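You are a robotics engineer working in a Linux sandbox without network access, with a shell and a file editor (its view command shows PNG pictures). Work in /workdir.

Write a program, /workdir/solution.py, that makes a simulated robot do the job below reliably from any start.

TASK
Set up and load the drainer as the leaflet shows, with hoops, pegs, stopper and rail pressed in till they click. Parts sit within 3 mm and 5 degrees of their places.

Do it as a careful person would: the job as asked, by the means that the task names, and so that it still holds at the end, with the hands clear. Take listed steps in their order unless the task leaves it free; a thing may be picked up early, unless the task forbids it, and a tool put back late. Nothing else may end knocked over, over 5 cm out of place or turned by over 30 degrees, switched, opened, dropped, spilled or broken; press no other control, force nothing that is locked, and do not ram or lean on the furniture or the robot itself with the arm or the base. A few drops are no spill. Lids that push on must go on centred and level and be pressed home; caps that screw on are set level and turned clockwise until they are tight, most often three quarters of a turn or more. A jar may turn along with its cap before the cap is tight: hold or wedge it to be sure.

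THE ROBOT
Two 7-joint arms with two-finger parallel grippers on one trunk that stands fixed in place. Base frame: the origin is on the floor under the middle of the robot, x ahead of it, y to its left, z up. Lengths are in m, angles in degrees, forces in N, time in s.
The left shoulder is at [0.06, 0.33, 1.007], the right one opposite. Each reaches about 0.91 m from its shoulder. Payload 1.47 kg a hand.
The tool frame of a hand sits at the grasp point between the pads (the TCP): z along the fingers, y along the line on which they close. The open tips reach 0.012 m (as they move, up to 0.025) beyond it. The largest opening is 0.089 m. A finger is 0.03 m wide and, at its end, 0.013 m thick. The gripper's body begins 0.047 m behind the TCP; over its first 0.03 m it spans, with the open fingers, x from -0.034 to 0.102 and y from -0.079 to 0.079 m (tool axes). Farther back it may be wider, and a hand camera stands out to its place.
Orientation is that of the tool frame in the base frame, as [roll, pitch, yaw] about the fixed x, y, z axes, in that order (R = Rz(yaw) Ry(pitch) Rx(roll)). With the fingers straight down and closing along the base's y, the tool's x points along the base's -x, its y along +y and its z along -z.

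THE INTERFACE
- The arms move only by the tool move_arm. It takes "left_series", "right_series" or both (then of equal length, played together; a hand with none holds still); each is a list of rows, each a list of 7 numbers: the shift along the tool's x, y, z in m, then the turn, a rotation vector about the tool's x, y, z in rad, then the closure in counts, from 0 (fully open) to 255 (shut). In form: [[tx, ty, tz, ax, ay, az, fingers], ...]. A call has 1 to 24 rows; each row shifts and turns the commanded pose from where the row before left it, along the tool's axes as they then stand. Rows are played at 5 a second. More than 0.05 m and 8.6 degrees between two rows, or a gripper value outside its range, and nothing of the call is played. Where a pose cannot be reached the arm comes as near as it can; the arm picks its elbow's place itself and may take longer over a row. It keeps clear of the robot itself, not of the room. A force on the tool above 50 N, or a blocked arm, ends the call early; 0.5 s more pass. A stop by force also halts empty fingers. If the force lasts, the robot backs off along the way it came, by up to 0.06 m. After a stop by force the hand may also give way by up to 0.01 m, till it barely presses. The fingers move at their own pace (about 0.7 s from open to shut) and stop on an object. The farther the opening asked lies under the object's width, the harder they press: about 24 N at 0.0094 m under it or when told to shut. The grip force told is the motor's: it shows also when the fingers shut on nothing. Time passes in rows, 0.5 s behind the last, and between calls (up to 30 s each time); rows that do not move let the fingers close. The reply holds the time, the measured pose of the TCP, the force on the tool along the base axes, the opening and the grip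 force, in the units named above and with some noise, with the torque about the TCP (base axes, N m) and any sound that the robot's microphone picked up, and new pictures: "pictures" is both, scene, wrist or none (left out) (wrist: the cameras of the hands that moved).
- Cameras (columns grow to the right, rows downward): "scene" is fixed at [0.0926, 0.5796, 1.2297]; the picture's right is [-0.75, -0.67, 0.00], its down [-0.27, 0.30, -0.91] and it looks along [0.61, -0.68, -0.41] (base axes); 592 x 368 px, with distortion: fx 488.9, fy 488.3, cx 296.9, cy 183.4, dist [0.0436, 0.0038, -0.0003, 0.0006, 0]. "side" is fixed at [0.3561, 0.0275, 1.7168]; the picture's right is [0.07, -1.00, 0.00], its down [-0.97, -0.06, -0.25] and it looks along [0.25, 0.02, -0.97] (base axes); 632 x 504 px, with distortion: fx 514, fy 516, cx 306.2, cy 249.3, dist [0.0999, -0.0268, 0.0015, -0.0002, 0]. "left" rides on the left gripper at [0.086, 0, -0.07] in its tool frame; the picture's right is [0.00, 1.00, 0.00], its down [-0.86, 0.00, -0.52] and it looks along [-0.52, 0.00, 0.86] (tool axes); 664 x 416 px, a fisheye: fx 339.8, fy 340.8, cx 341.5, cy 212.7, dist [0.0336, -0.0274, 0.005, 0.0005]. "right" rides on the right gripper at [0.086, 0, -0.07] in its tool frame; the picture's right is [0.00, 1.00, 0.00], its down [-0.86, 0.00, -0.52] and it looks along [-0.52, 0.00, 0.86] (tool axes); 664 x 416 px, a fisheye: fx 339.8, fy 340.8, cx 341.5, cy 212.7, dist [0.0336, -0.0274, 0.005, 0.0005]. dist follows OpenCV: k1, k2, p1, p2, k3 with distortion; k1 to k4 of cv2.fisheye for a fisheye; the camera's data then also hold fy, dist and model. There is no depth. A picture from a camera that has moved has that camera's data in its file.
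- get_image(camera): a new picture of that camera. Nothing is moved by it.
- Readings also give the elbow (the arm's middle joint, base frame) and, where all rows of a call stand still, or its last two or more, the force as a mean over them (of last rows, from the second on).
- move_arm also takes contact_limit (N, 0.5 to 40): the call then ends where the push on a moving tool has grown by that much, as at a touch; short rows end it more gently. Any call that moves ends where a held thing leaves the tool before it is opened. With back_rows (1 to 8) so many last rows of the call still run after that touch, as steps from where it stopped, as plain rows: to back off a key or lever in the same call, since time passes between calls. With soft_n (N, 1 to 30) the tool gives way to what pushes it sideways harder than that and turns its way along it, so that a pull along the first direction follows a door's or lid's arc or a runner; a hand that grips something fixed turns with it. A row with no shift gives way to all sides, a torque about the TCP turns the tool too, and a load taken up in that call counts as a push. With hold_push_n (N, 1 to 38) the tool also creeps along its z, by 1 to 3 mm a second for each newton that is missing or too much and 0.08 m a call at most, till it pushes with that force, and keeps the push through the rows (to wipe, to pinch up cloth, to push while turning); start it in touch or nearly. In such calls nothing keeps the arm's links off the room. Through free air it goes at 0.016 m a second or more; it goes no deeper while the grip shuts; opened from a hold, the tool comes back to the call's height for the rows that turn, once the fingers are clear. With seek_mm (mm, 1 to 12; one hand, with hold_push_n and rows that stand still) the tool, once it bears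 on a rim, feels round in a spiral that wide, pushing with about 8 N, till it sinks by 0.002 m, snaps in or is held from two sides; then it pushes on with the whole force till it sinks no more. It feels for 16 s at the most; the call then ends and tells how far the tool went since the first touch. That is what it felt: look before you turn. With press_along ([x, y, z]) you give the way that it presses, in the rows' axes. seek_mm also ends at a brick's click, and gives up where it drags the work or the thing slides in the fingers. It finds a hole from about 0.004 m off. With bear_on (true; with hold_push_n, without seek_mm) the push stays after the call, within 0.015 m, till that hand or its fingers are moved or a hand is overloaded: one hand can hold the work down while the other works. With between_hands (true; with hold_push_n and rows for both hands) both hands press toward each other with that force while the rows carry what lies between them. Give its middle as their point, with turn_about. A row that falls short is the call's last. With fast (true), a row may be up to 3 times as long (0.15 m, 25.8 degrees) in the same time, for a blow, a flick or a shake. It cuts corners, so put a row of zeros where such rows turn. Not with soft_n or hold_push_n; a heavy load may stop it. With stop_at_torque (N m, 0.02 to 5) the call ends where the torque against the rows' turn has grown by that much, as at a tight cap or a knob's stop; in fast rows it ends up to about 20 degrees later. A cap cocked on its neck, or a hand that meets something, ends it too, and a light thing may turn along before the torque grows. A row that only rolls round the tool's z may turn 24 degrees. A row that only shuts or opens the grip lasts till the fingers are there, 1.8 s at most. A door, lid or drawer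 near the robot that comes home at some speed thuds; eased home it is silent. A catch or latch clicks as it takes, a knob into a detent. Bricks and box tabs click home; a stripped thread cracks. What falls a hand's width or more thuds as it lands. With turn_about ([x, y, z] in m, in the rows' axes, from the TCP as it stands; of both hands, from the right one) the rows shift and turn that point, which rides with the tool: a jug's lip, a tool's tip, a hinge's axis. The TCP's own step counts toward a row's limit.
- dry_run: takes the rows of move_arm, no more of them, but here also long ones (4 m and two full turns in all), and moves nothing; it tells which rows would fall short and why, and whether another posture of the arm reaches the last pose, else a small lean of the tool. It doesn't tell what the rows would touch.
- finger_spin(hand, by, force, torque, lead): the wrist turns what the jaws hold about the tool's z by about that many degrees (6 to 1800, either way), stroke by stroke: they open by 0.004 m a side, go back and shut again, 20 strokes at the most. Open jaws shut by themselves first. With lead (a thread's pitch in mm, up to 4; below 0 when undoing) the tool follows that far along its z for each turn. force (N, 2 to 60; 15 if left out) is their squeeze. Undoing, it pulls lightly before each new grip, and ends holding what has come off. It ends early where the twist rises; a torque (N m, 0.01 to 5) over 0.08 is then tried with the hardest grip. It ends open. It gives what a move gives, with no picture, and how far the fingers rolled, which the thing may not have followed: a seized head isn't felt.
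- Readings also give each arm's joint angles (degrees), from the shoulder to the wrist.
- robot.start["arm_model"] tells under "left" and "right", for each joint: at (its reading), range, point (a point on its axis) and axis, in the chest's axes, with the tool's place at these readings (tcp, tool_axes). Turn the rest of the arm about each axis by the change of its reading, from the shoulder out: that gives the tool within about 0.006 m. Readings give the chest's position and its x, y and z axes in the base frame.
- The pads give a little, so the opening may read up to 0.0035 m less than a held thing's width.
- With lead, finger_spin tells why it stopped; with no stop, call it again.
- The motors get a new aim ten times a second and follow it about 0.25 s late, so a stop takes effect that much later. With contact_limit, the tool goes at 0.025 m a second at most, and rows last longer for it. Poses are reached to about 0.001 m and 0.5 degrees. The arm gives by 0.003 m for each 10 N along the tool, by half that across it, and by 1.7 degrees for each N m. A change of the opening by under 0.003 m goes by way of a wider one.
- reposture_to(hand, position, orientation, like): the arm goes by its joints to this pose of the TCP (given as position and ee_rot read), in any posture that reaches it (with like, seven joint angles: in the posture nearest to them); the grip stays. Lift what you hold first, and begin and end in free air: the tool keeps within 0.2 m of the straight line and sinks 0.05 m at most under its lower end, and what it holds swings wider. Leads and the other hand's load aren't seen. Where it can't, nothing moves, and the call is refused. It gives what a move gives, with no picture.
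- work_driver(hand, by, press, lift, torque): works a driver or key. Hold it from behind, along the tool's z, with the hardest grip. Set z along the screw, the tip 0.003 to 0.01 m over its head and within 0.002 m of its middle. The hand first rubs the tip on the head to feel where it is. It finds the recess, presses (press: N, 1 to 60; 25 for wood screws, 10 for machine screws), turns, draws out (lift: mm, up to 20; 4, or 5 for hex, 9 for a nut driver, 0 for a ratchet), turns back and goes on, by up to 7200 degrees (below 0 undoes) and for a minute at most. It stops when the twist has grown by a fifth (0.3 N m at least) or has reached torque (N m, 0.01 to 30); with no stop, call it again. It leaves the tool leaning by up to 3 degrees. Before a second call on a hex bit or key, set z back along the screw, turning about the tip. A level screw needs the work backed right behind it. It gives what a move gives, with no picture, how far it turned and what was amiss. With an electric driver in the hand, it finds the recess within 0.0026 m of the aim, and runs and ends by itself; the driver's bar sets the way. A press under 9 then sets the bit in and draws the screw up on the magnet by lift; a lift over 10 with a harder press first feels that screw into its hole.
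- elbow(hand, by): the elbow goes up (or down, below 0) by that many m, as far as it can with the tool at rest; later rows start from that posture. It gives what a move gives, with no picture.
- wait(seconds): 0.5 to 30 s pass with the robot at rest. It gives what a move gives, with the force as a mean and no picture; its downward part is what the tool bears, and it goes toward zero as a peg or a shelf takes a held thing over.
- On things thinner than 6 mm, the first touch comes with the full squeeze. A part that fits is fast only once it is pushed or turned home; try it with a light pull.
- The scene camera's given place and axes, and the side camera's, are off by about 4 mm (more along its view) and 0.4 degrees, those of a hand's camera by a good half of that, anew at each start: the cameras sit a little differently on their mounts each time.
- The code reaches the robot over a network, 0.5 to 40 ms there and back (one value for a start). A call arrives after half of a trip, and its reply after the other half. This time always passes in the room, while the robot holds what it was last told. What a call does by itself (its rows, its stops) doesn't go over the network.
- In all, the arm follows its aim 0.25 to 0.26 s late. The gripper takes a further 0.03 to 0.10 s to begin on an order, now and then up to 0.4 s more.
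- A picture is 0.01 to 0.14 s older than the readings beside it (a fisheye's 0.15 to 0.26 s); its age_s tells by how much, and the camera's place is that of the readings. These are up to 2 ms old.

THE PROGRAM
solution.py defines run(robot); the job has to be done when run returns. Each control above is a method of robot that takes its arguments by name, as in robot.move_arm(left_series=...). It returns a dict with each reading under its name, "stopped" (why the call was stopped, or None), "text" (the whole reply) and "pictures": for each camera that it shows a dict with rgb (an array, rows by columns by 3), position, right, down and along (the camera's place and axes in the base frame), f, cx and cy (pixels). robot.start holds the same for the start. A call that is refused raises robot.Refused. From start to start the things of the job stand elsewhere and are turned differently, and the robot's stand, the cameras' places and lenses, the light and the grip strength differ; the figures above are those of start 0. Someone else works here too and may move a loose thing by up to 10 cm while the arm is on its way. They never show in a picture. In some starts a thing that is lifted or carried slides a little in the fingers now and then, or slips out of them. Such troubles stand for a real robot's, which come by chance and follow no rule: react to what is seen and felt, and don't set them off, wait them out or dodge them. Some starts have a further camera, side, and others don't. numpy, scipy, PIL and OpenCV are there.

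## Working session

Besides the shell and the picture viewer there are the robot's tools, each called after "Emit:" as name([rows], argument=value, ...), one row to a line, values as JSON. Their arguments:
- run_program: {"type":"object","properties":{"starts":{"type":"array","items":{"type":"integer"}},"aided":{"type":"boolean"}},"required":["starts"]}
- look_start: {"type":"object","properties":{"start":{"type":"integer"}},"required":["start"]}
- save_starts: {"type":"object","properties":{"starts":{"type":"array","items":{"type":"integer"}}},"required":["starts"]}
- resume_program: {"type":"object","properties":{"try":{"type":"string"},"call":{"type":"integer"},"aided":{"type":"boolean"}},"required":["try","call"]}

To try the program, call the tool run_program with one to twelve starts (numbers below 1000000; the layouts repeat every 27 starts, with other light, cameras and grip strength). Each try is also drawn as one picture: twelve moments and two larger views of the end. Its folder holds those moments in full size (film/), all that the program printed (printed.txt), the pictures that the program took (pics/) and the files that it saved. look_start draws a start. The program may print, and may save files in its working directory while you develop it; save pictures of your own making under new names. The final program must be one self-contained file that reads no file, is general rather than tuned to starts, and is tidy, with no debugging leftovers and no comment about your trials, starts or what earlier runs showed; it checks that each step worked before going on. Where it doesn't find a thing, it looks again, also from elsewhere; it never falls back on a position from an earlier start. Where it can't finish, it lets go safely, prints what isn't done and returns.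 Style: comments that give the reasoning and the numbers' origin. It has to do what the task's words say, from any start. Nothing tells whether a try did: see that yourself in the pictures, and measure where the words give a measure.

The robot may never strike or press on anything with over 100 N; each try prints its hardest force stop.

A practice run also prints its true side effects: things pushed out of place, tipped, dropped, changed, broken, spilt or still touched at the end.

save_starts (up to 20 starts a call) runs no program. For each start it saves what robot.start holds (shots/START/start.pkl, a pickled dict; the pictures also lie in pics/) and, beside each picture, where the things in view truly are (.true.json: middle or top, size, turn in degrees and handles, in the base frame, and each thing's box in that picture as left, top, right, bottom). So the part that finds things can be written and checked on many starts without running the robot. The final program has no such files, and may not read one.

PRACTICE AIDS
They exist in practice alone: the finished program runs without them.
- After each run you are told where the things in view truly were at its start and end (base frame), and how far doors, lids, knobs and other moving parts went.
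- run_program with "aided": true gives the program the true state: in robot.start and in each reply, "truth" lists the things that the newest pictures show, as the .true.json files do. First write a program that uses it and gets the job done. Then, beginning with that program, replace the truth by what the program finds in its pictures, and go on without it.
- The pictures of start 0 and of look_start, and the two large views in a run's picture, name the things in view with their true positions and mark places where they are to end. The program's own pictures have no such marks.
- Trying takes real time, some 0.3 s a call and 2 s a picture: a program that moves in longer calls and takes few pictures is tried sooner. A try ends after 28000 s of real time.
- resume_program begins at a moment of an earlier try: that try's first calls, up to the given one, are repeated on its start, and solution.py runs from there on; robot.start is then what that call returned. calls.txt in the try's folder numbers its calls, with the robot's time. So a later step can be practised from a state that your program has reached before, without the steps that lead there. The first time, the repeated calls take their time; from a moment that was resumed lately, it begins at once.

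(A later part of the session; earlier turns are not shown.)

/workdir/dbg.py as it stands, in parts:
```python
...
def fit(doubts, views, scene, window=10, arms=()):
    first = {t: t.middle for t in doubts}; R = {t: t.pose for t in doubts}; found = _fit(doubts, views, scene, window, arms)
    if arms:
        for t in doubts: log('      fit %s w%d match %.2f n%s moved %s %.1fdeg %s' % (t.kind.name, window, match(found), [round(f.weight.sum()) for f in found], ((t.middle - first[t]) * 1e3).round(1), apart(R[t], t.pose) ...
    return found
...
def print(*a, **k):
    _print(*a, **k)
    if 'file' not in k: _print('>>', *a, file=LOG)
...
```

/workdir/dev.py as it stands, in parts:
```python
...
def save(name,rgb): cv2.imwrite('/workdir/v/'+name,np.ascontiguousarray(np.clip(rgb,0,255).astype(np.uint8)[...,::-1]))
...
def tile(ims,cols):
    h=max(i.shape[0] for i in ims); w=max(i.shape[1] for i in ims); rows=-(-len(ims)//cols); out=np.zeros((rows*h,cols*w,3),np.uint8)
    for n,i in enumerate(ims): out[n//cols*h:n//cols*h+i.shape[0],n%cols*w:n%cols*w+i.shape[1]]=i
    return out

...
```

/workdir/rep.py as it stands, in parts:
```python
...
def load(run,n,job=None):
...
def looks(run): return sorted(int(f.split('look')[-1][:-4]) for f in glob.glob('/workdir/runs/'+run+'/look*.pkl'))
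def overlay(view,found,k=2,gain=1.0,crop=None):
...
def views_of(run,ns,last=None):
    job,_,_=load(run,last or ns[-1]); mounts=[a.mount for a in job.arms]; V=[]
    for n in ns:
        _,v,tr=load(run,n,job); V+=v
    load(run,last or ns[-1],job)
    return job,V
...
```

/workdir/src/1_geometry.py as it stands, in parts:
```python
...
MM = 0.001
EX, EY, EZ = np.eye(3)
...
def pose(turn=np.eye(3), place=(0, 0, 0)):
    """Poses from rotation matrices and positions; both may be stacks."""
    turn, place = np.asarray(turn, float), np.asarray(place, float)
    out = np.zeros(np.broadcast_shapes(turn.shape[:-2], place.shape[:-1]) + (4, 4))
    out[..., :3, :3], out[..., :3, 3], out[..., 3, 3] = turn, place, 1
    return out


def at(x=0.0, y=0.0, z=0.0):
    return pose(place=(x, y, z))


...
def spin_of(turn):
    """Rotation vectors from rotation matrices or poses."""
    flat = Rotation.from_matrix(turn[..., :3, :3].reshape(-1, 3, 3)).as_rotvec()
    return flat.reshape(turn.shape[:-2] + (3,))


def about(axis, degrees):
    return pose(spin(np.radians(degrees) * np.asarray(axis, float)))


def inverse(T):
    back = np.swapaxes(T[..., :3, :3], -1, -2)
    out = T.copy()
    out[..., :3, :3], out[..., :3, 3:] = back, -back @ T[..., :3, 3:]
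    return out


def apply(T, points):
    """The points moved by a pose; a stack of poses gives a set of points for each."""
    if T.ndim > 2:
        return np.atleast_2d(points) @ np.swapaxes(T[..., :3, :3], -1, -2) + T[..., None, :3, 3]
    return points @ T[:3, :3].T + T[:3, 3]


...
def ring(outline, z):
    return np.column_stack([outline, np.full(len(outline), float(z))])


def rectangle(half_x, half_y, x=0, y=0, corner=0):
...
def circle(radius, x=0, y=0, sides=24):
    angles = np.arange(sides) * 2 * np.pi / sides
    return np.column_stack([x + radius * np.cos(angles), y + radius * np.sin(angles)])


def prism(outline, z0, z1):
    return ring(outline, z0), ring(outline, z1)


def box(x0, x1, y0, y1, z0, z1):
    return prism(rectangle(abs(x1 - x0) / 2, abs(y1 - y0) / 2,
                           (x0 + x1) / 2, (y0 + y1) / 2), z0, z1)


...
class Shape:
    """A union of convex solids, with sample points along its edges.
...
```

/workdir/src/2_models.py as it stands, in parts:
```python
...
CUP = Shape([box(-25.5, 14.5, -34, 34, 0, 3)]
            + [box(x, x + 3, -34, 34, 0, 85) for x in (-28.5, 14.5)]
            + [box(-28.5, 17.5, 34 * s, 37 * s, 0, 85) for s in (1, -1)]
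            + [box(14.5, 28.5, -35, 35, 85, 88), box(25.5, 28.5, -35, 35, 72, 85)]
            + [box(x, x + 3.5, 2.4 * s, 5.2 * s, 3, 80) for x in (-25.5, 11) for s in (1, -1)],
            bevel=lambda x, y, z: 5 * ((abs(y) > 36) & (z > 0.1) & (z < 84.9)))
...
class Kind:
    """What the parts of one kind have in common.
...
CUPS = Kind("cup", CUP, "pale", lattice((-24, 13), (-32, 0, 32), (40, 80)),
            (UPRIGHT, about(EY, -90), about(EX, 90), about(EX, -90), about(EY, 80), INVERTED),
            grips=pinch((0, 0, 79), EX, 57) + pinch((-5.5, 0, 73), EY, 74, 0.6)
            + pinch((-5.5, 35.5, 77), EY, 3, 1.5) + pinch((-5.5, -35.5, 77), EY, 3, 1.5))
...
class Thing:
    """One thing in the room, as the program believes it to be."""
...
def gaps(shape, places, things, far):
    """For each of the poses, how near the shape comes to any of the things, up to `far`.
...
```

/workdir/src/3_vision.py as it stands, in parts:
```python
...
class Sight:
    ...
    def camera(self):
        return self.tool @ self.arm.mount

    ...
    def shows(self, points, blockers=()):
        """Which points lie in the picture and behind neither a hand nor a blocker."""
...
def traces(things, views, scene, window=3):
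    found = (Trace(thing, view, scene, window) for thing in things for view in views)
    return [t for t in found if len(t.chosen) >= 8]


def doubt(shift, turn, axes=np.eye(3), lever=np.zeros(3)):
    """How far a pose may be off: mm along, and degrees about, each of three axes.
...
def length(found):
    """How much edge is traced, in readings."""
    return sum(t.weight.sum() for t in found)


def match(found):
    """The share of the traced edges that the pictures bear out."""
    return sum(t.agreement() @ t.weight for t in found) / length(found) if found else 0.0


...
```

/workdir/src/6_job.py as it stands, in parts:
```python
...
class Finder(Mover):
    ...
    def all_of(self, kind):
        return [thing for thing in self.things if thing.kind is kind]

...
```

```bash
cd /workdir; grep -E '##|----|heard|lower' runs/030_start5/log.txt | cut -c1-170
```

```text
   lower True left 0.3
   ## landed clicked off [-0.2 -0.   0.3] rot [-0.1 -0.1 -0.1] F [ 0.1 -0.1  0.5] T [-0.01 -0.01 -0.01] w57.4
---- trial 0
   ## released clicked off [-0.2 -0.1  0.3] rot [-0.1 -0.1 -0.1] F [ 0.  -0.1  0.3] T [-0.01 -0.   -0.  ] w64.1
   ## [([0.716, -0.193, 0.831], 2), ([0.716, -0.172, 0.82], 0)]
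  #67 t159 r n2  p[ 717.1 -193.1  876. ] e[0.  0.1 0.1] F[0 0 0] w57.3  heard: pop
   ## regripped POPPED off [ 0.1 -0.   0.1] rot [0.2 0.1 0.3] F [0.5 0.5 0.4] T [-0.01 -0.01  0.02] w57.3
---- trial 3
   ## over POPPED off [-0.1 -0.   2.8] rot [0.3 0.  0.2] F [-3.  -0.6  0.3] T [-0.    0.16 -0.07] w57.3
   ## pressed POPPED off [-0.1  0.3  0. ] rot [ 0.1 -0.2  0.2] F [0.2 0.2 0. ] T [-0.06 -0.   -0.02] w57.3
   ## over POPPED off [0.4 0.6 2.8] rot [-0.3  0.1 -0.1] F [-1.6 -0.  -1. ] T [-0.05  0.15  0.07] w57.3
   ## pressed POPPED off [ 0.2 -0.2 -0.3] rot [-0.4 -0.1  0. ] F [-0.9  0.3  0.5] T [-0.    0.04  0.01] w57.3
   ## over POPPED off [0.  0.4 2.7] rot [0.1 0.1 0. ] F [-0.6 -1.   0. ] T [-0.01 -0.   -0.  ] w57.3
   ## pressed POPPED off [-0.7 -1.  -0.2] rot [ 0.  -0.4  0. ] F [0.4 0.3 0.6] T [-0.04 -0.05 -0.04] w57.3
   ## raised POPPED off [-0.1 -0.4  3.7] rot [ 0.  -0.3  0. ] F [-0.3 -0.   0.8] T [-0.01  0.02  0.01] w57.3
   ## released POPPED off [-0.1 -0.4  3.6] rot [ 0.  -0.3  0. ] F [ 0.7 -0.1 -0.1] T [-0.02  0.02  0.01] w64.1
   ## [([0.716, -0.201, 0.829], 10), ([0.716, -0.179, 0.821], 8)]
   ## regripped POPPED off [-5.8 -1.1  0.9] rot [-0.1 -0.3  0. ] F [0.3 0.2 3.2] T [ 0.01 -0.03  0.01] w57.8
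---- trial 6
   ## over POPPED off [-0.3  0.2  3.2] rot [-0.1  0.1 -0.1] F [-3.7  0.1  0.5] T [0.03 0.46 0.09] w57.2
   ## pressed POPPED off [ 0.6 -0.7  1.5] rot [-0.5 -0.6  0. ] F [0.5 0.5 0.4] T [ 0.   -0.01 -0.01] w57.2
   ## over POPPED off [0.5 0.1 3. ] rot [-0.1  0.1  0. ] F [ 0.7  0.6 -1. ] T [-0.    0.01 -0.  ] w57.2
   ## pressed POPPED off [1.6 0.5 2.2] rot [0. 0. 0.] F [-0.2 -0.2  1.8] T [-0.04 -0.03 -0.  ] w57.2
   ## over POPPED off [-0.3  0.3  2.7] rot [0. 0. 0.] F [ 0.3 -0.3  0.4] T [ 0.01  0.   -0.01] w57.2
   ## pressed POPPED off [-0.9  0.5  1.7] rot [ 0.1 -0.3 -0.4] F [-0.4  0.6  2.6] T [-0.08 -0.06 -0.03] w57.2
   ## raised POPPED off [-0.3 -0.1  5.6] rot [-0.1  0.2  0.1] F [-0.5 -0.3 -0.1] T [ 0.02 -0.01  0.01] w57.2
   ## released POPPED off [-0.2 -0.   6.3] rot [-0.1  0.2  0.1] F [-0.2 -0.5  0. ] T [0.02 0.   0.01] w64.0
   ## [([0.714, -0.201, 0.829], 10), ([0.716, -0.179, 0.821], 8)]
   ## regripped POPPED off [-5.9 -1.3  0.3] rot [-0.1  0.3  0.1] F [-0.6 -0.3 -0.8] T [ 0.02 -0.02  0.01] w57.5
---- trial 0
   ## over POPPED off [-0.2 -0.4  3.1] rot [-0.2 -0.2 -0.1] F [-3.8 -0.6 -0.5] T [0.05 0.44 0.11] w57.0
   ## pressed POPPED off [ 0.1 -1.9  1.6] rot [-0.3 -0.4  0. ] F [-0.9  1.2 -0. ] T [ 0.   -0.03  0.03] w57.0
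   ## over POPPED off [0.1 0.2 2.5] rot [-0.1  0.   0. ] F [-0.7  0.3 -1.2] T [ 0.01 -0.02 -0.01] w57.0
   ## pressed POPPED off [-0.1 -0.5  2. ] rot [-0.2 -0.1  0. ] F [-1.  -0.8  1.6] T [-0.13 -0.04 -0.  ] w57.0
   ## over POPPED off [-0.3  0.3  3.3] rot [0.4 0.1 0. ] F [-0.   0.2 -0.4] T [ 0.   -0.   -0.02] w57.0
  #159 t262 r n12 c13 p[ 719.5 -193.   877.9]  F[0 0 3] w57.0 TOUCH7 heard: snap
   ## pressed clicked off [-0.1 -1.7  1.9] rot [-0.1 -0.2  0. ] F [-0.4 -0.3  2.5] T [-0.07 -0.07 -0.  ] w57.0
   ## released clicked off [-0.2 -0.9  1.6] rot [0.4 0.  0. ] F [-0.5  0.1 -0.4] T [ 0.02 -0.03  0.01] w64.0
   ## [([0.714, -0.192, 0.831], 2), ([0.716, -0.171, 0.82], 0)]
  #167 t270 r n2  p[ 716.9 -193.4  875.9] e[-0.2 -0.2  0. ] F[0 0 0] w57.2  heard: pop
   ## regripped POPPED off [-0.2  0.2  0. ] rot [ 0.   0.  -0.1] F [-0.7  0.5  0.5] T [ 0.   -0.02 -0.01] w57.2
---- trial 3
   ## over POPPED off [-0.2  0.3  2.2] rot [ 0.   0.1 -0.1] F [ 0.1  0.3 -1.1] T [ 0.02  0.01 -0.01] w57.2
   ## pressed POPPED off [-0.6  0.5 -0.2] rot [-0.2 -0.1  0. ] F [-0.4 -0.4 -0.4] T [ 0.01  0.02 -0.  ] w57.2
   ## over POPPED off [ 0.4 -0.2  2.8] rot [0.3 0.1 0. ] F [-0.2 -0.1 -0.6] T [ 0.03 -0.02  0.02] w57.2
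  #182 t287 r n12 c13 p[ 717.3 -193.2  875.7]  F[0 0 1] w57.2 TOUCH8 heard: snap
   ## pressed clicked off [ 0.  -0.2 -0.2] rot [-0.2  0.   0. ] F [-0.1  0.1  0.9] T [-0.05 -0.02 -0.01] w57.2
   ## raised clicked off [-0.3 -0.1  2.7] rot [-0.1  0.   0. ] F [ 0.1 -0.5 -0.8] T [ 0.01  0.   -0.01] w57.2
  #186 t292 r n2  p[ 717.4 -193.6  879.1] e[ 0.3 -0.4  0.2] F[ 0  0 -1] w63.9  heard: pop
   ## released POPPED off [-0.4 -0.3  3.2] rot [ 0.2  0.1 -0.3] F [-0.9 -0.5 -0.1] T [0.01 0.   0.02] w63.9
   ## [([0.714, -0.2, 0.829], 10), ([0.716, -0.178, 0.821], 7)]
   ## regripped POPPED off [-6.8  0.3  0.5] rot [ 0.1 -0.  -0.3] F [-0.7 -0.2  2.3] T [-0.05 -0.03 -0.01] w58.0
---- trial 6
   ## over POPPED off [0.  0.3 2.8] rot [-0.1 -0.1  0. ] F [-4.2  1.   0.8] T [ 0.04  0.4  -0.07] w57.4
   ## pressed POPPED off [ 0.4 -0.8  1.5] rot [-0.6 -0.4  0.1] F [-0.3  0.8  0.2] T [-0.02 -0.04 -0.03] w57.4
   ## over POPPED off [-0.2  0.2  2.8] rot [-0.1 -0.2  0.1] F [-0.1  0.1 -1.2] T [-0.03  0.02 -0.01] w57.4
   ## pressed POPPED off [-1.2 -0.6  1.9] rot [-0.2  0.1 -0.3] F [-0.9 -0.4  2.9] T [-0.1  -0.08 -0.02] w57.4
   ## over POPPED off [-0.1 -0.3  3.3] rot [ 0.1  0.2 -0.3] F [ 0.1  0.  -1. ] T [-0.03  0.04 -0.01] w57.4
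  #212 t323 r n12 c13 p[ 718.  -192.9  877.6]  F[0 1 2] w57.4 TOUCH7 heard: snap
   ## pressed clicked off [ 0.2 -0.5  1.8] rot [ 0.  -0.1 -0.1] F [ 0.7 -0.8  2.3] T [-0.11 -0.04 -0.01] w57.4
  #214 t325 r n1 c8 p[ 716.2 -193.3  881.3] e[-0.9 -0.1 -0.6] F[1 0 0] w57.4  heard: pop
   ## raised POPPED off [-0.1  0.6  5.5] rot [ 0.2  0.1 -0.1] F [ 0.1 -0.2 -0.3] T [-0.03 -0.   -0.02] w57.4
   ## released POPPED off [ 0.5 -0.3  5.6] rot [ 0.1  0.5 -0.1] F [-0.   0.2 -0.5] T [ 0.04  0.01 -0.02] w63.7
   ## [([0.715, -0.2, 0.83], 10), ([0.717, -0.178, 0.821], 7)]
   ## regripped POPPED off [-6.1 -0.2 -1. ] rot [ 0.2  0.4 -0.1] F [-0.6 -0.2  1.1] T [-0.01  0.14  0.03] w58.0
---- trial 0
   ## over POPPED off [0.3 0.6 2.4] rot [0.  0.1 0. ] F [-3.9 -0.1 -1.3] T [0.03 0.35 0.05] w57.0
   ## pressed POPPED off [1.7 0.4 1.3] rot [-0.4 -0.1  0.1] F [-2.5 -1.   0.9] T [-0.06  0.23  0.03] w57.0
   ## over POPPED off [ 0.2 -0.3  2.9] rot [ 0.  -0.3 -0.2] F [-0.4 -0.2 -1.2] T [-0.01 -0.    0.04] w57.0
   ## pressed POPPED off [ 0.2 -1.   1.2] rot [-0.2  0.   0. ] F [-0.5 -0.   1. ] T [-0.02 -0.01 -0.  ] w57.0
   ## over POPPED off [-0.2  0.2  3.3] rot [-0.1  0.   0. ] F [ 0.2 -0.5 -1.3] T [-0.03  0.02  0.01] w57.0
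   ## pressed POPPED off [-0.5  0.5  1.3] rot [-0.2  0.1  0.1] F [0.6 0.8 2.1] T [-0.07 -0.01  0.01] w57.0
   ## released POPPED off [-0.8  1.4  0.6] rot [-0.2  0.1  0.1] F [-0.4 -0.1 -0.7] T [-0.01 -0.04  0.02] w63.8
   ## [([0.713, -0.195, 0.83], 5), ([0.717, -0.174, 0.82], 3)]
   ## regripped POPPED off [-6.3 -0.   0.2] rot [ 0.4  0.7 -0.3] F [-0.3  0.2  0.4] T [-0.    0.01  0.02] w57.9
---- trial 9
   ## over POPPED off [-3.4  0.2  2.3] rot [ 0.2  0.8 -0.1] F [0.1 0.6 2.6] T [ 0.02 -0.08 -0.03] w57.9
   ## pressed POPPED off [-4.1 -0.9  0.6] rot [ 0.1  0.5 -0.2] F [-0.2  0.8  1.7] T [-0.09 -0.05 -0.01] w57.1
   ## over POPPED off [-0.2 -0.   2.9] rot [-0.1  0.  -0.2] F [-4.2  0.4  1.4] T [0.02 0.41 0.19] w57.1
   ## pressed POPPED off [-1.4 -0.9  1. ] rot [-0.2  0.   0. ] F [-0.2 -0.1 -0.1] T [ 0.01 -0.01  0.05] w57.1
   ## over POPPED off [-0.1 -0.3  2.3] rot [-0.2  0.1 -0.1] F [-0.2  0.1 -0.1] T [ 0.02  0.04 -0.02] w57.1
   ## pressed POPPED off [-0.1 -0.   0.8] rot [-0.2  0.1 -0.1] F [-0.9 -0.9  1.2] T [-0.04  0.03 -0.02] w57.1
   ## raised POPPED off [-0.3 -0.3  9.3] rot [0.5 0.  0. ] F [-0.5  0.7 -0.1] T [-0.01  0.07 -0.  ] w57.1
   ## released POPPED off [ 0.1 -0.2  9.3] rot [0.5 0.  0. ] F [-0.5 -0.3  0.7] T [ 0.   -0.05 -0.01] w63.9
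   ## [([0.715, -0.201, 0.829], 9), ([0.717, -0.179, 0.821], 7)]
   ## regripped POPPED off [-6. -0.  1.] rot [0.5 0.  0. ] F [1.1 0.6 0. ] T [ 0.04 -0.01 -0.03] w57.6
---- trial 6
   ## over POPPED off [-0.2 -0.   3.7] rot [-0.1  0.2 -0.1] F [-3.4 -0.1  0.1] T [-0.    0.41  0.07] w57.3
   ## pressed POPPED off [-0.7 -1.7  2.1] rot [-0.5 -0.2  0. ] F [ 0.3  0.5 -0.5] T [-0.02 -0.02 -0.01] w57.3
   ## over POPPED off [ 0.1 -0.4  2.5] rot [ 0.  -0.1  0. ] F [-0.3 -0.6 -1.3] T [ 0.01  0.02 -0.04] w57.3
  #290 t418 r n12 c13 p[ 718.5 -193.9  878.2]  F[0 0 2] w57.3 TOUCH6 heard: snap
  #291 t419 r n5  p[ 717.6 -193.5  878.2] e[-0.9  0.4  0. ] F[1 0 2] w57.3  heard: pop
   ## pressed POPPED off [-0.3 -0.5  2.3] rot [ 0.  -0.1 -0.1] F [-0.2 -0.8  2.3] T [-0.13 -0.01 -0.  ] w57.3
   ## over POPPED off [0.3 0.7 2.5] rot [ 0.1  0.1 -0.1] F [ 0.1  0.  -0.1] T [-0.07  0.03  0.03] w57.3
   ## pressed POPPED off [1.1 0.8 2.4] rot [-0.2  0.3  0. ] F [-1.4 -0.9  1.8] T [-0.14  0.04  0.02] w57.3
   ## raised POPPED off [-0.2  0.8  6.3] rot [0.3 0.  0. ] F [ 0.1  0.2 -0.5] T [ 0.   -0.   -0.01] w57.3
   ## released POPPED off [-0.2  0.8  6.3] rot [0.3 0.  0. ] F [0.3 1.  0.1] T [-0.03 -0.03 -0.01] w64.4
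   ## [([0.714, -0.201, 0.83], 9), ([0.717, -0.179, 0.821], 7)]
   ## regripped POPPED off [-5.6  0.8  0.5] rot [0.3 0.  0. ] F [ 0.8 -0.2  0.3] T [ 0.   -0.03  0.01] w57.9
---- trial 0
   ## over POPPED off [-0.2  0.2  2.8] rot [-0.1  0.   0.1] F [-3.5  1.  -0.3] T [0.06 0.39 0.09] w57.0
   ## pressed POPPED off [-0.2 -1.9  1.5] rot [-0.6 -0.4  0.1] F [-0.1 -0.5  1. ] T [-0.01 -0.03 -0.01] w57.0
   ## over POPPED off [-0.3 -0.2  2.5] rot [0.  0.  0.1] F [-0.1 -0.1 -1.2] T [ 0.   -0.01 -0.07] w57.0
   ## pressed POPPED off [-0.3 -0.8  1.9] rot [-0.2 -0.3  0.2] F [0.3 0.  1.4] T [-0.06 -0.01 -0.03] w57.0
   ## over POPPED off [0.  0.6 3.7] rot [ 0.  -0.2 -0.1] F [0.5 0.5 0.4] T [ 0.   -0.03  0.01] w57.0
   ## pressed POPPED off [-0.2  0.3  2. ] rot [-0.3 -0.1 -0.1] F [0.1 0.5 1.6] T [-0.1  -0.04 -0.03] w57.0
   ## released POPPED off [-0.2  0.4  1.3] rot [ 0.2  0.1 -0.1] F [-0.1  0.4 -0.6] T [-0.04 -0.    0.02] w63.9
   ## [([0.714, -0.201, 0.83], 10), ([0.717, -0.178, 0.821], 7)]
   ## regripped POPPED off [-6.2  0.6 -1. ] rot [ 0.1  0.  -0.1] F [-0.8 -0.3  3.7] T [-0.04 -0.03  0.03] w57.5
```

```bash
cd /workdir; grep -B32 -A3 '#250' runs/029_start7/log.txt | cut -c1-170; grep -h -A32 'step . divider' runs/01[89]*/log.txt | grep -E 'lower|heard|>>|fit ' | cut -c1-150 | head -20; cat > t28.py <<'EOF'
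from rep import *
j,V,tr=load('029_start10',142)
F=traces([t for t in j.things if t is not j.board],V,j.things)
save('a.png',tile([overlay(v,F,2) for v in V],1))
for t in j.things: print(t.kind.name,t.middle*1e3)
a=j.arms[1]; T=pose(a.pose[:3,:3],np.array([569.3,-187.5,804.2])*MM)
for t in j.things+j.room: print(t.kind.name,gaps(a.shape,T[None],[t],0.05)*1e3)
c=j.all_of(CUPS)[0]; print(apply(inverse(T)@c.pose,CUP.corners[CUP.corners[:,2]>0.08])*1e3)
EOF
export OMP_NUM_THREADS=1 OPENBLAS_NUM_THREADS=1; python3 t28.py | head -60
```

```text
  #225 t586 l n1  p[ 615.  -223.2  865.6] e[-0.3 -4.2  1.4] F[0 0 0] w21.1  
  #226 t592 r n17  p[ 679.  -385.7  859.8] e[ 0.5  0.7 -0.3] F[0 0 1] w0.0  
  #227 t592 r n1  p[ 678.7 -385.6  859.3] e[ 0.2  0.8 -0.8] F[0 0 0] w0.0  
  #228 t598 r n17  p[ 725.8 -275.3  923. ] e[-0.5  0.5  0.8] F[1 0 0] w0.0  
  #229 t598 r n1  p[ 725.9 -275.4  923. ] e[-0.4  0.4  0.8] F[-1  0  0] w0.0  
   admit cup [0.51 0.   0.   0.   0.  ] [ 724.5 -296.4  795. ] err[ 0.5 -0.4 -1. ] tilt 0.2/0
== step 7 cup call 229 t598
   fetch cup right cost 0.4 w57+12 z[ 0.17  0.01 -0.99] x[0.98 0.07 0.17]
  #230 t633 l n22  p[ 415.8  418.9 1050.6] e[-4.2 -1.1  0.6] F[0 0 0] w21.1  
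  #231 t635 r n5  p[ 718.3 -295.4  908.7] e[-0.6  1.4  0.2] F[0 0 0] w0.0  
  #232 t636 r n2  p[ 718.6 -295.1  908.7] e[-0.3  1.7  0.2] F[1 0 1] w69.1  
  #233 t637 r n1  p[ 718.6 -295.1  908.7] e[-0.3  1.7  0.2] F[0 0 1] w69.1  
      fit cup match 0.81 tint 0.32 n[72] moved [ 0.1  0.1 -0.3] 0.4deg err[ 0.6 -0.4 -1.3] tilt 0.1/0 cpu 0.3
  #234 t640 r n10 c3.0 p[ 717.9 -296.   862.2] e[-0.8  0.9 -1. ] F[0 0 1] w69.1  
  #235 t642 r n5 c3.0 p[ 721.6 -297.6  842.6] e[-0.8 -1.   0.1] F[0 0 0] w69.1  
  #236 t642 r n1 c3.0 p[ 723.  -295.8  839.1] e[-0.   0.8  0.5] F[0 1 0] w69.1  
  #237 t643 r n1 c3.0 p[ 723.1 -296.3  838.9] e[0.1 0.3 0.3] F[0 1 1] w69.1  
  #238 t645 r n2  p[ 723.3 -296.5  837.8] e[ 0.3  0.1 -0.8] F[0 0 0] w57.0  
  #239 t646 r n3  p[ 724.  -295.8  849.2] e[ 1.   0.8 -1.4] F[-1  0 -1] w57.0  
  #240 t650 r n19  p[714.7 -88.8 909.7] e[ 0.2 -0.2 -1.2] F[ 1  0 -1] w57.0  
  #241 t656 l reposture_to n0  p[ 511.5  166.2 1050.8]  F[0 0 0] w21.1  
  #242 t658 l n10  p[714.4  92.9 958.1] e[-0.4  0.3  1.5] F[ 1 -1  0] w21.1  
   watch 2 [0.05 0.28 0.11] cpu 1.4
  #243 t659 l n1  p[714.4  93.2 958.2] e[-0.4  0.6  1.6] F[0 0 1] w21.1  
      fit cup match 0.60 tint 0.51 n[115, 26] moved [-0.  -0.   0.7] 0.1deg err[ 0.3  0.3 -1.5] tilt 0.2/0 cpu 2.0
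      fit base match 0.81 tint 0.54 n[113, 149] moved [0.6 0.  0. ] 0.1deg err[ 0.7 -0.1  0. ] tilt 0.0/0 cpu 0.3
  #244 t663 r n3 c3.0 p[715.2 -98.  904.7] e[ 0.8  0.1 -0.5] F[0 0 0] w57.0  
  #245 t664 r n4 c3.0 p[714.8 -98.4 888.2] e[ 0.4 -0.3 -2. ] F[0 1 0] w57.0  
  #246 t665 r n1 c3.0 p[ 715.4 -100.3  889.9] e[ 1.   0.  -1.8] F[0 0 0] w57.0  
  #247 t666 r n1 c3.0 p[ 713.8 -100.9  888.5] e[-0.6 -0.6 -1.2] F[2 0 1] w57.0  
  #248 t666 r n1 c3.0 p[714.7 -99.9 890. ] e[0.3 0.4 0.3] F[ 1  0 -1] w57.0  
  #249 t667 r n1 c3.0 p[ 714.5 -100.1  889.6] e[ 0.1  0.2 -0.1] F[0 0 0] w57.0  
  #250 t670 r n10 c2 p[ 713.3 -100.   880.8] e[-1.1  0.3  0.2] F[0 1 0] w57.0  heard: pop
   lower True left 6.6
  #251 t671 r n2  p[713.2 -99.2 881. ] e[-1.2  1.1  0.4] F[0 0 0] w64.0  
  #252 t672 r n5  p[707.4 -98.8 950.9] e[-1.4  0.5  0.3] F[ 0 -1  0] w64.0  
      fit divider match 0.77 tint 0.65 n[23] moved [ 0.2 -0.4 -0.2] 0.6deg err[ 0.  -0.6  0.5] tilt 86.9/87 cpu 0.3
>> divider: there is no way to carry the divider
      fit divider match 0.81 tint 0.27 n[21, 18] moved [0.5 0.2 0.3] 1.0deg err[-0.4  0.1 -0.1] tilt 1.1/1 cpu 0.4
      fit cup match 0.72 tint 0.69 n[4, 51] moved [ 0.1 -0.4 -0.1] 2.1deg err[-0.6 -1.1 -0.5] tilt 1.7/2 cpu 0.5
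  #86 t229 r n24 c2.5 p[ 693.5 -142.4  911.6] e[ 0.8 -0.7 -0.6] F[ 0 -1  0] w28.3  heard: pop
   lower True left 1.2
>> divider: the divider was not where it had been
>> divider: no grip on the divider is within reach
>> divider: no grip on the divider is within reach
>> Not done: divider, glass, glass
base [700.96  95.04 767.4 ]
board [656.3   94.21 778.8 ]
saucer [715.61 290.75 813.53]
saucer [716.18 355.41 812.5 ]
glass [571.42 375.12 785.72]
glass [570.91 285.66 788.06]
rail [711.17 -90.05 811.79]
hoop [701.01 145.05 799.39]
hoop [701.06 205.05 799.38]
hoop [701.03 175.05 799.39]
cup [ 653.17 -162.59  795.41]
peg [735.95  87.02 789.25]
peg [665.95  87.08 789.26]
divider [582.9  -72.74 756.5 ]
stopper [ 573.78 -191.19  763.66]
base [50.]
board [2.19]
saucer [50.]
saucer [50.]
glass [50.]
glass [50.]
rail [42.9]
hoop [50.]
hoop [50.]
hoop [50.]
cup [7.41]
peg [50.]
peg [50.]
divider [33.75]
stopper [5.24]
room [28.65]
[[ 28.84 -42.01 -27.53]
 [ 28.47 -39.03 -27.58]
 [ 94.87 -30.57 -15.59]
 [ 95.24 -33.55 -15.54]
 [ 34.15 -84.67 -26.8 ]
 [ 33.78 -81.7  -26.85]
 [100.17 -73.24 -14.86]
 [100.54 -76.21 -14.81]
 [ 31.22 -85.05 -27.33]
 [ 25.54 -39.41 -28.11]
 [ 28.47 -39.03 -27.58]
 [ 34.15 -84.67 -26.8 ]
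 [100.54 -76.21 -14.81]
 [ 94.87 -30.57 -15.59]
 [ 97.8  -30.2  -15.06]
 [103.47 -75.84 -14.28]
 [ 34.53 -95.71 -26.79]
 [ 32.8  -81.82 -27.03]
 [101.15 -73.11 -14.69]
 [102.88 -87.   -14.45]
 [ 35.06 -95.7  -29.75]
 [ 33.33 -81.81 -29.98]
 [101.68 -73.1  -17.64]
 [103.41 -86.99 -17.4 ]
 [ 34.53 -95.71 -26.79]
 [ 34.16 -92.74 -26.84]
 [102.51 -84.03 -14.5 ]
 [102.88 -87.   -14.45]]
```

View /workdir/v/a.png

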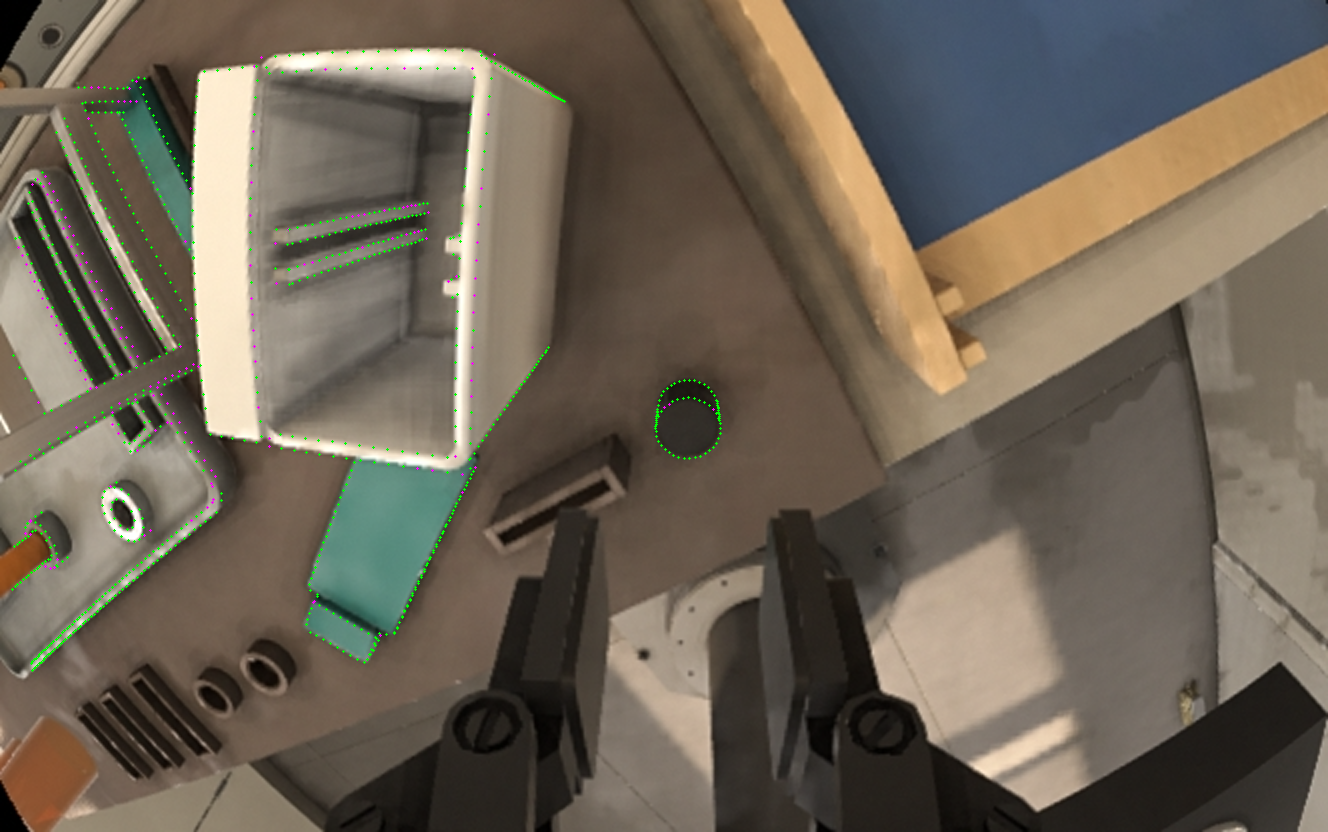

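```bash
cd /workdir; cat > t28.py <<'EOF'
from rep import *
ims=[]
for run,n in (('029_start10',142),('029_start10',149),('029_start7',None),('029_start14',None)):
    if n is None or n not in looks(run):
        best=None
        for m in looks(run)[8:]:
            j,V,tr=load(run,m); h=apply(j.board.pose,np.array([240,-94.5,25])*MM)
            for v in V:
                d=np.linalg.norm(v.camera[:3,3]-h)
                if v.shows(h[None])[0] and (best is None or d<best[0]) and m!=142: best=(d,m,V.index(v))
        n,k=best[1:]
    else: k=0
    j,V,tr=load(run,n); v=V[k]; h=apply(j.board.pose,np.array([240,-94.5,15])*MM)
    F=traces([j.board],[v],j.things); ims.append(overlay(v,F,5,1.3,(h,60))); print(run,n,j.board.pose[:3,3]*1e3,np.degrees(spin_of(j.board.pose))[2])
save('a.png',tile(ims,2))
EOF
export OMP_NUM_THREADS=1 OPENBLAS_NUM_THREADS=1; python3 t28.py
```

```text
029_start10 142 [656.3   94.21 752.3 ] -90.13443945366123
029_start10 99 [656.3   94.21 752.3 ] -90.13443945366123
029_start7 214 [656.2   -5.63 751.88] -90.03901344076723
029_start14 318 [656.43  94.32 752.49] -90.08542955279356
```

View /workdir/v/a.png

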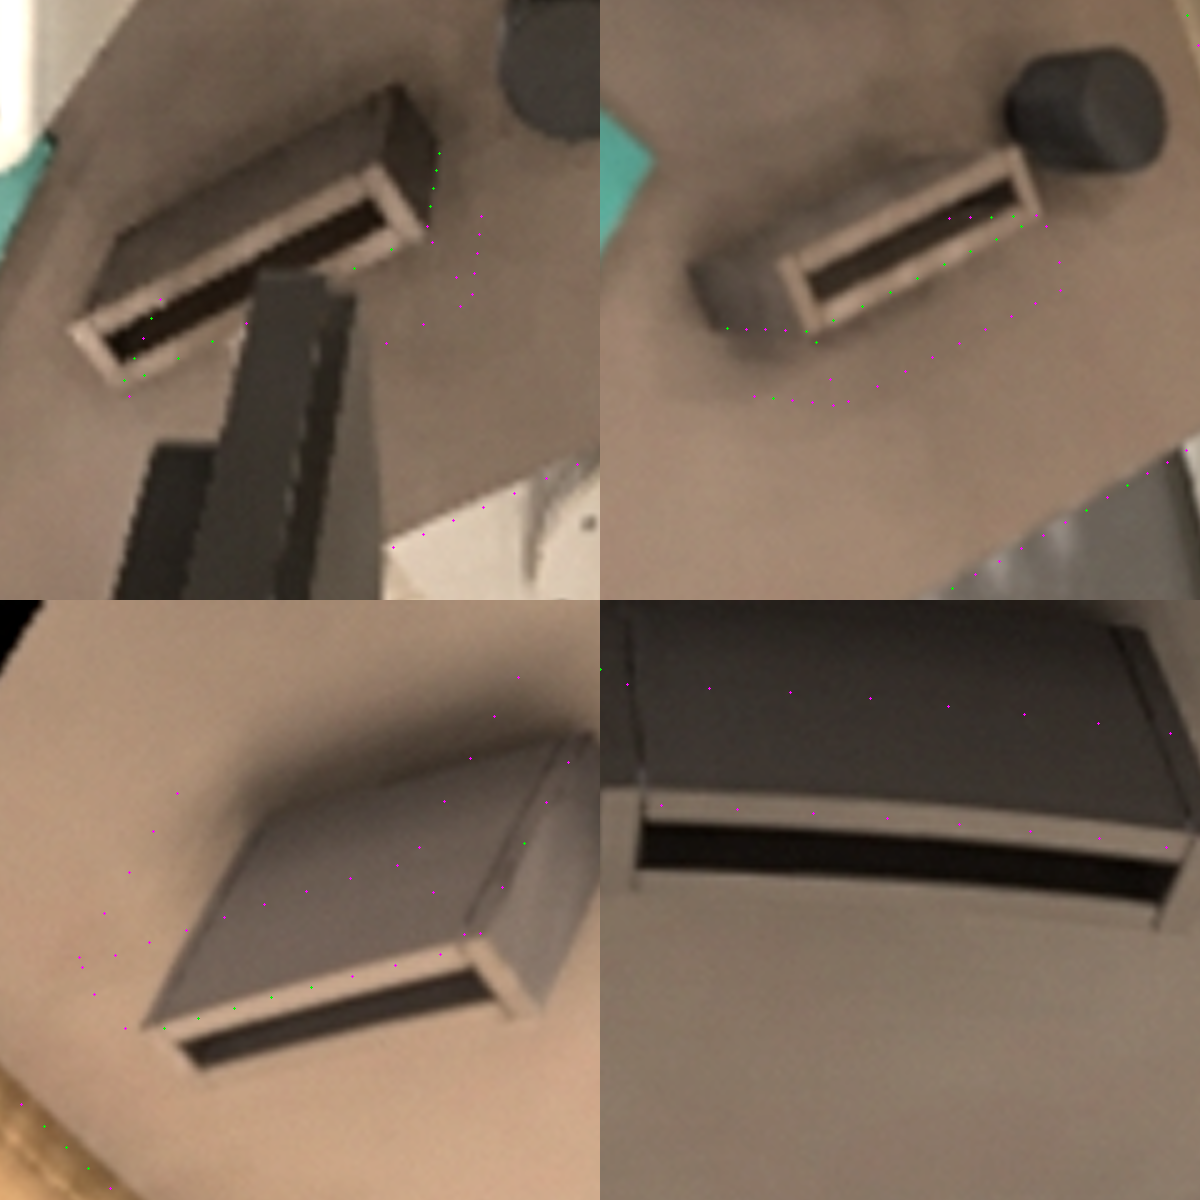

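```bash
cd /workdir; cat > t28.py <<'EOF'
from rep import *
run='029_start14'
L=looks(run); job,V=views_of(run,L[:8]+L[-16:],L[-1]); B=at(0.656,0.095,0.752)@about(EZ,-90)
def test(name,shape,x,y,V):
    k=Kind(name,shape,'brown',()); t=Thing(k,B@at(x*MM,y*MM,0))
    for w in (25,10,5): F=fit({t:doubt((4,4,0.01),0.01)},V,[],w)
    print(name,'match %.2f'%match(F),(inverse(B)@t.pose)[:3,3]*1e3,round(length(F))); return t,F
for h in (22,25,28,30,32):
    t,F=test('div%d'%h,Shape([prism(rectangle(22,5.2),0,h)],[ring(rectangle(19.2,2.2),h)],spacing=2),240,-85,V)
for x in (-110,-20): test('hoop',Shape([prism(rectangle(9.5,28.5),0,8)],[ring(rectangle(6.7,25.7),8)],spacing=2),x,-94.5,V[8:])
for h in (8,12): test('rail%d'%h,Shape([prism(rectangle(9.5,53.5),0,h)],[ring(rectangle(6.7,50.7),h)],spacing=2),185,55.5,V[8:])
test('peg',Shape([prism(circle(10.5),0,8)],spacing=2),75,-94.5,V[8:])
for h in (55,60,65,70):
  for w in (50,55.5,60): test('sau%d %d'%(h,w),Shape([box(8*s,12*s,-w,w,0,h) for s in(1,-1)],spacing=3),-196,60,V[:8])
EOF
export OMP_NUM_THREADS=1 OPENBLAS_NUM_THREADS=1; python3 t28.py
```

```text
div22 match 0.55 [240.07 -84.61   0.  ] 255
div25 match 0.70 [239.89 -85.08  -0.02] 262
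div28 match 0.53 [239.83 -85.27  -0.  ] 267
div30 match 0.47 [239.83 -85.26  -0.01] 271
div32 match 0.44 [239.86 -85.06   0.  ] 274
hoop match 0.64 [-109.96  -94.54   -0.  ] 92
hoop match 0.73 [-19.91 -94.3   -0.  ] 95
rail8 match 0.72 [184.72  54.98  -0.03] 348
rail12 match 0.45 [184.92  52.72  -0.  ] 358
peg match 0.69 [ 74.87 -93.9   -0.  ] 23
sau55 50 match 0.53 [-195.93   51.98   -0.  ] 114
sau55 55 match 0.55 [-195.96   57.59   -0.  ] 122
sau55 60 match 0.54 [-195.92   61.77   -0.  ] 129
sau60 50 match 0.53 [-195.22   52.16    0.  ] 117
sau60 55 match 0.55 [-195.22   58.      0.  ] 125
sau60 60 match 0.54 [-195.17   61.97    0.  ] 133
sau65 50 match 0.58 [-195.25   52.25   -0.  ] 120
sau65 55 match 0.60 [-195.24   57.88   -0.  ] 128
sau65 60 match 0.59 [-195.15   62.09   -0.  ] 135
sau70 50 match 0.48 [-194.64   52.44    0.  ] 123
sau70 55 match 0.50 [-194.61   58.16    0.  ] 131
sau70 60 match 0.51 [-194.48   62.13    0.  ] 139
```

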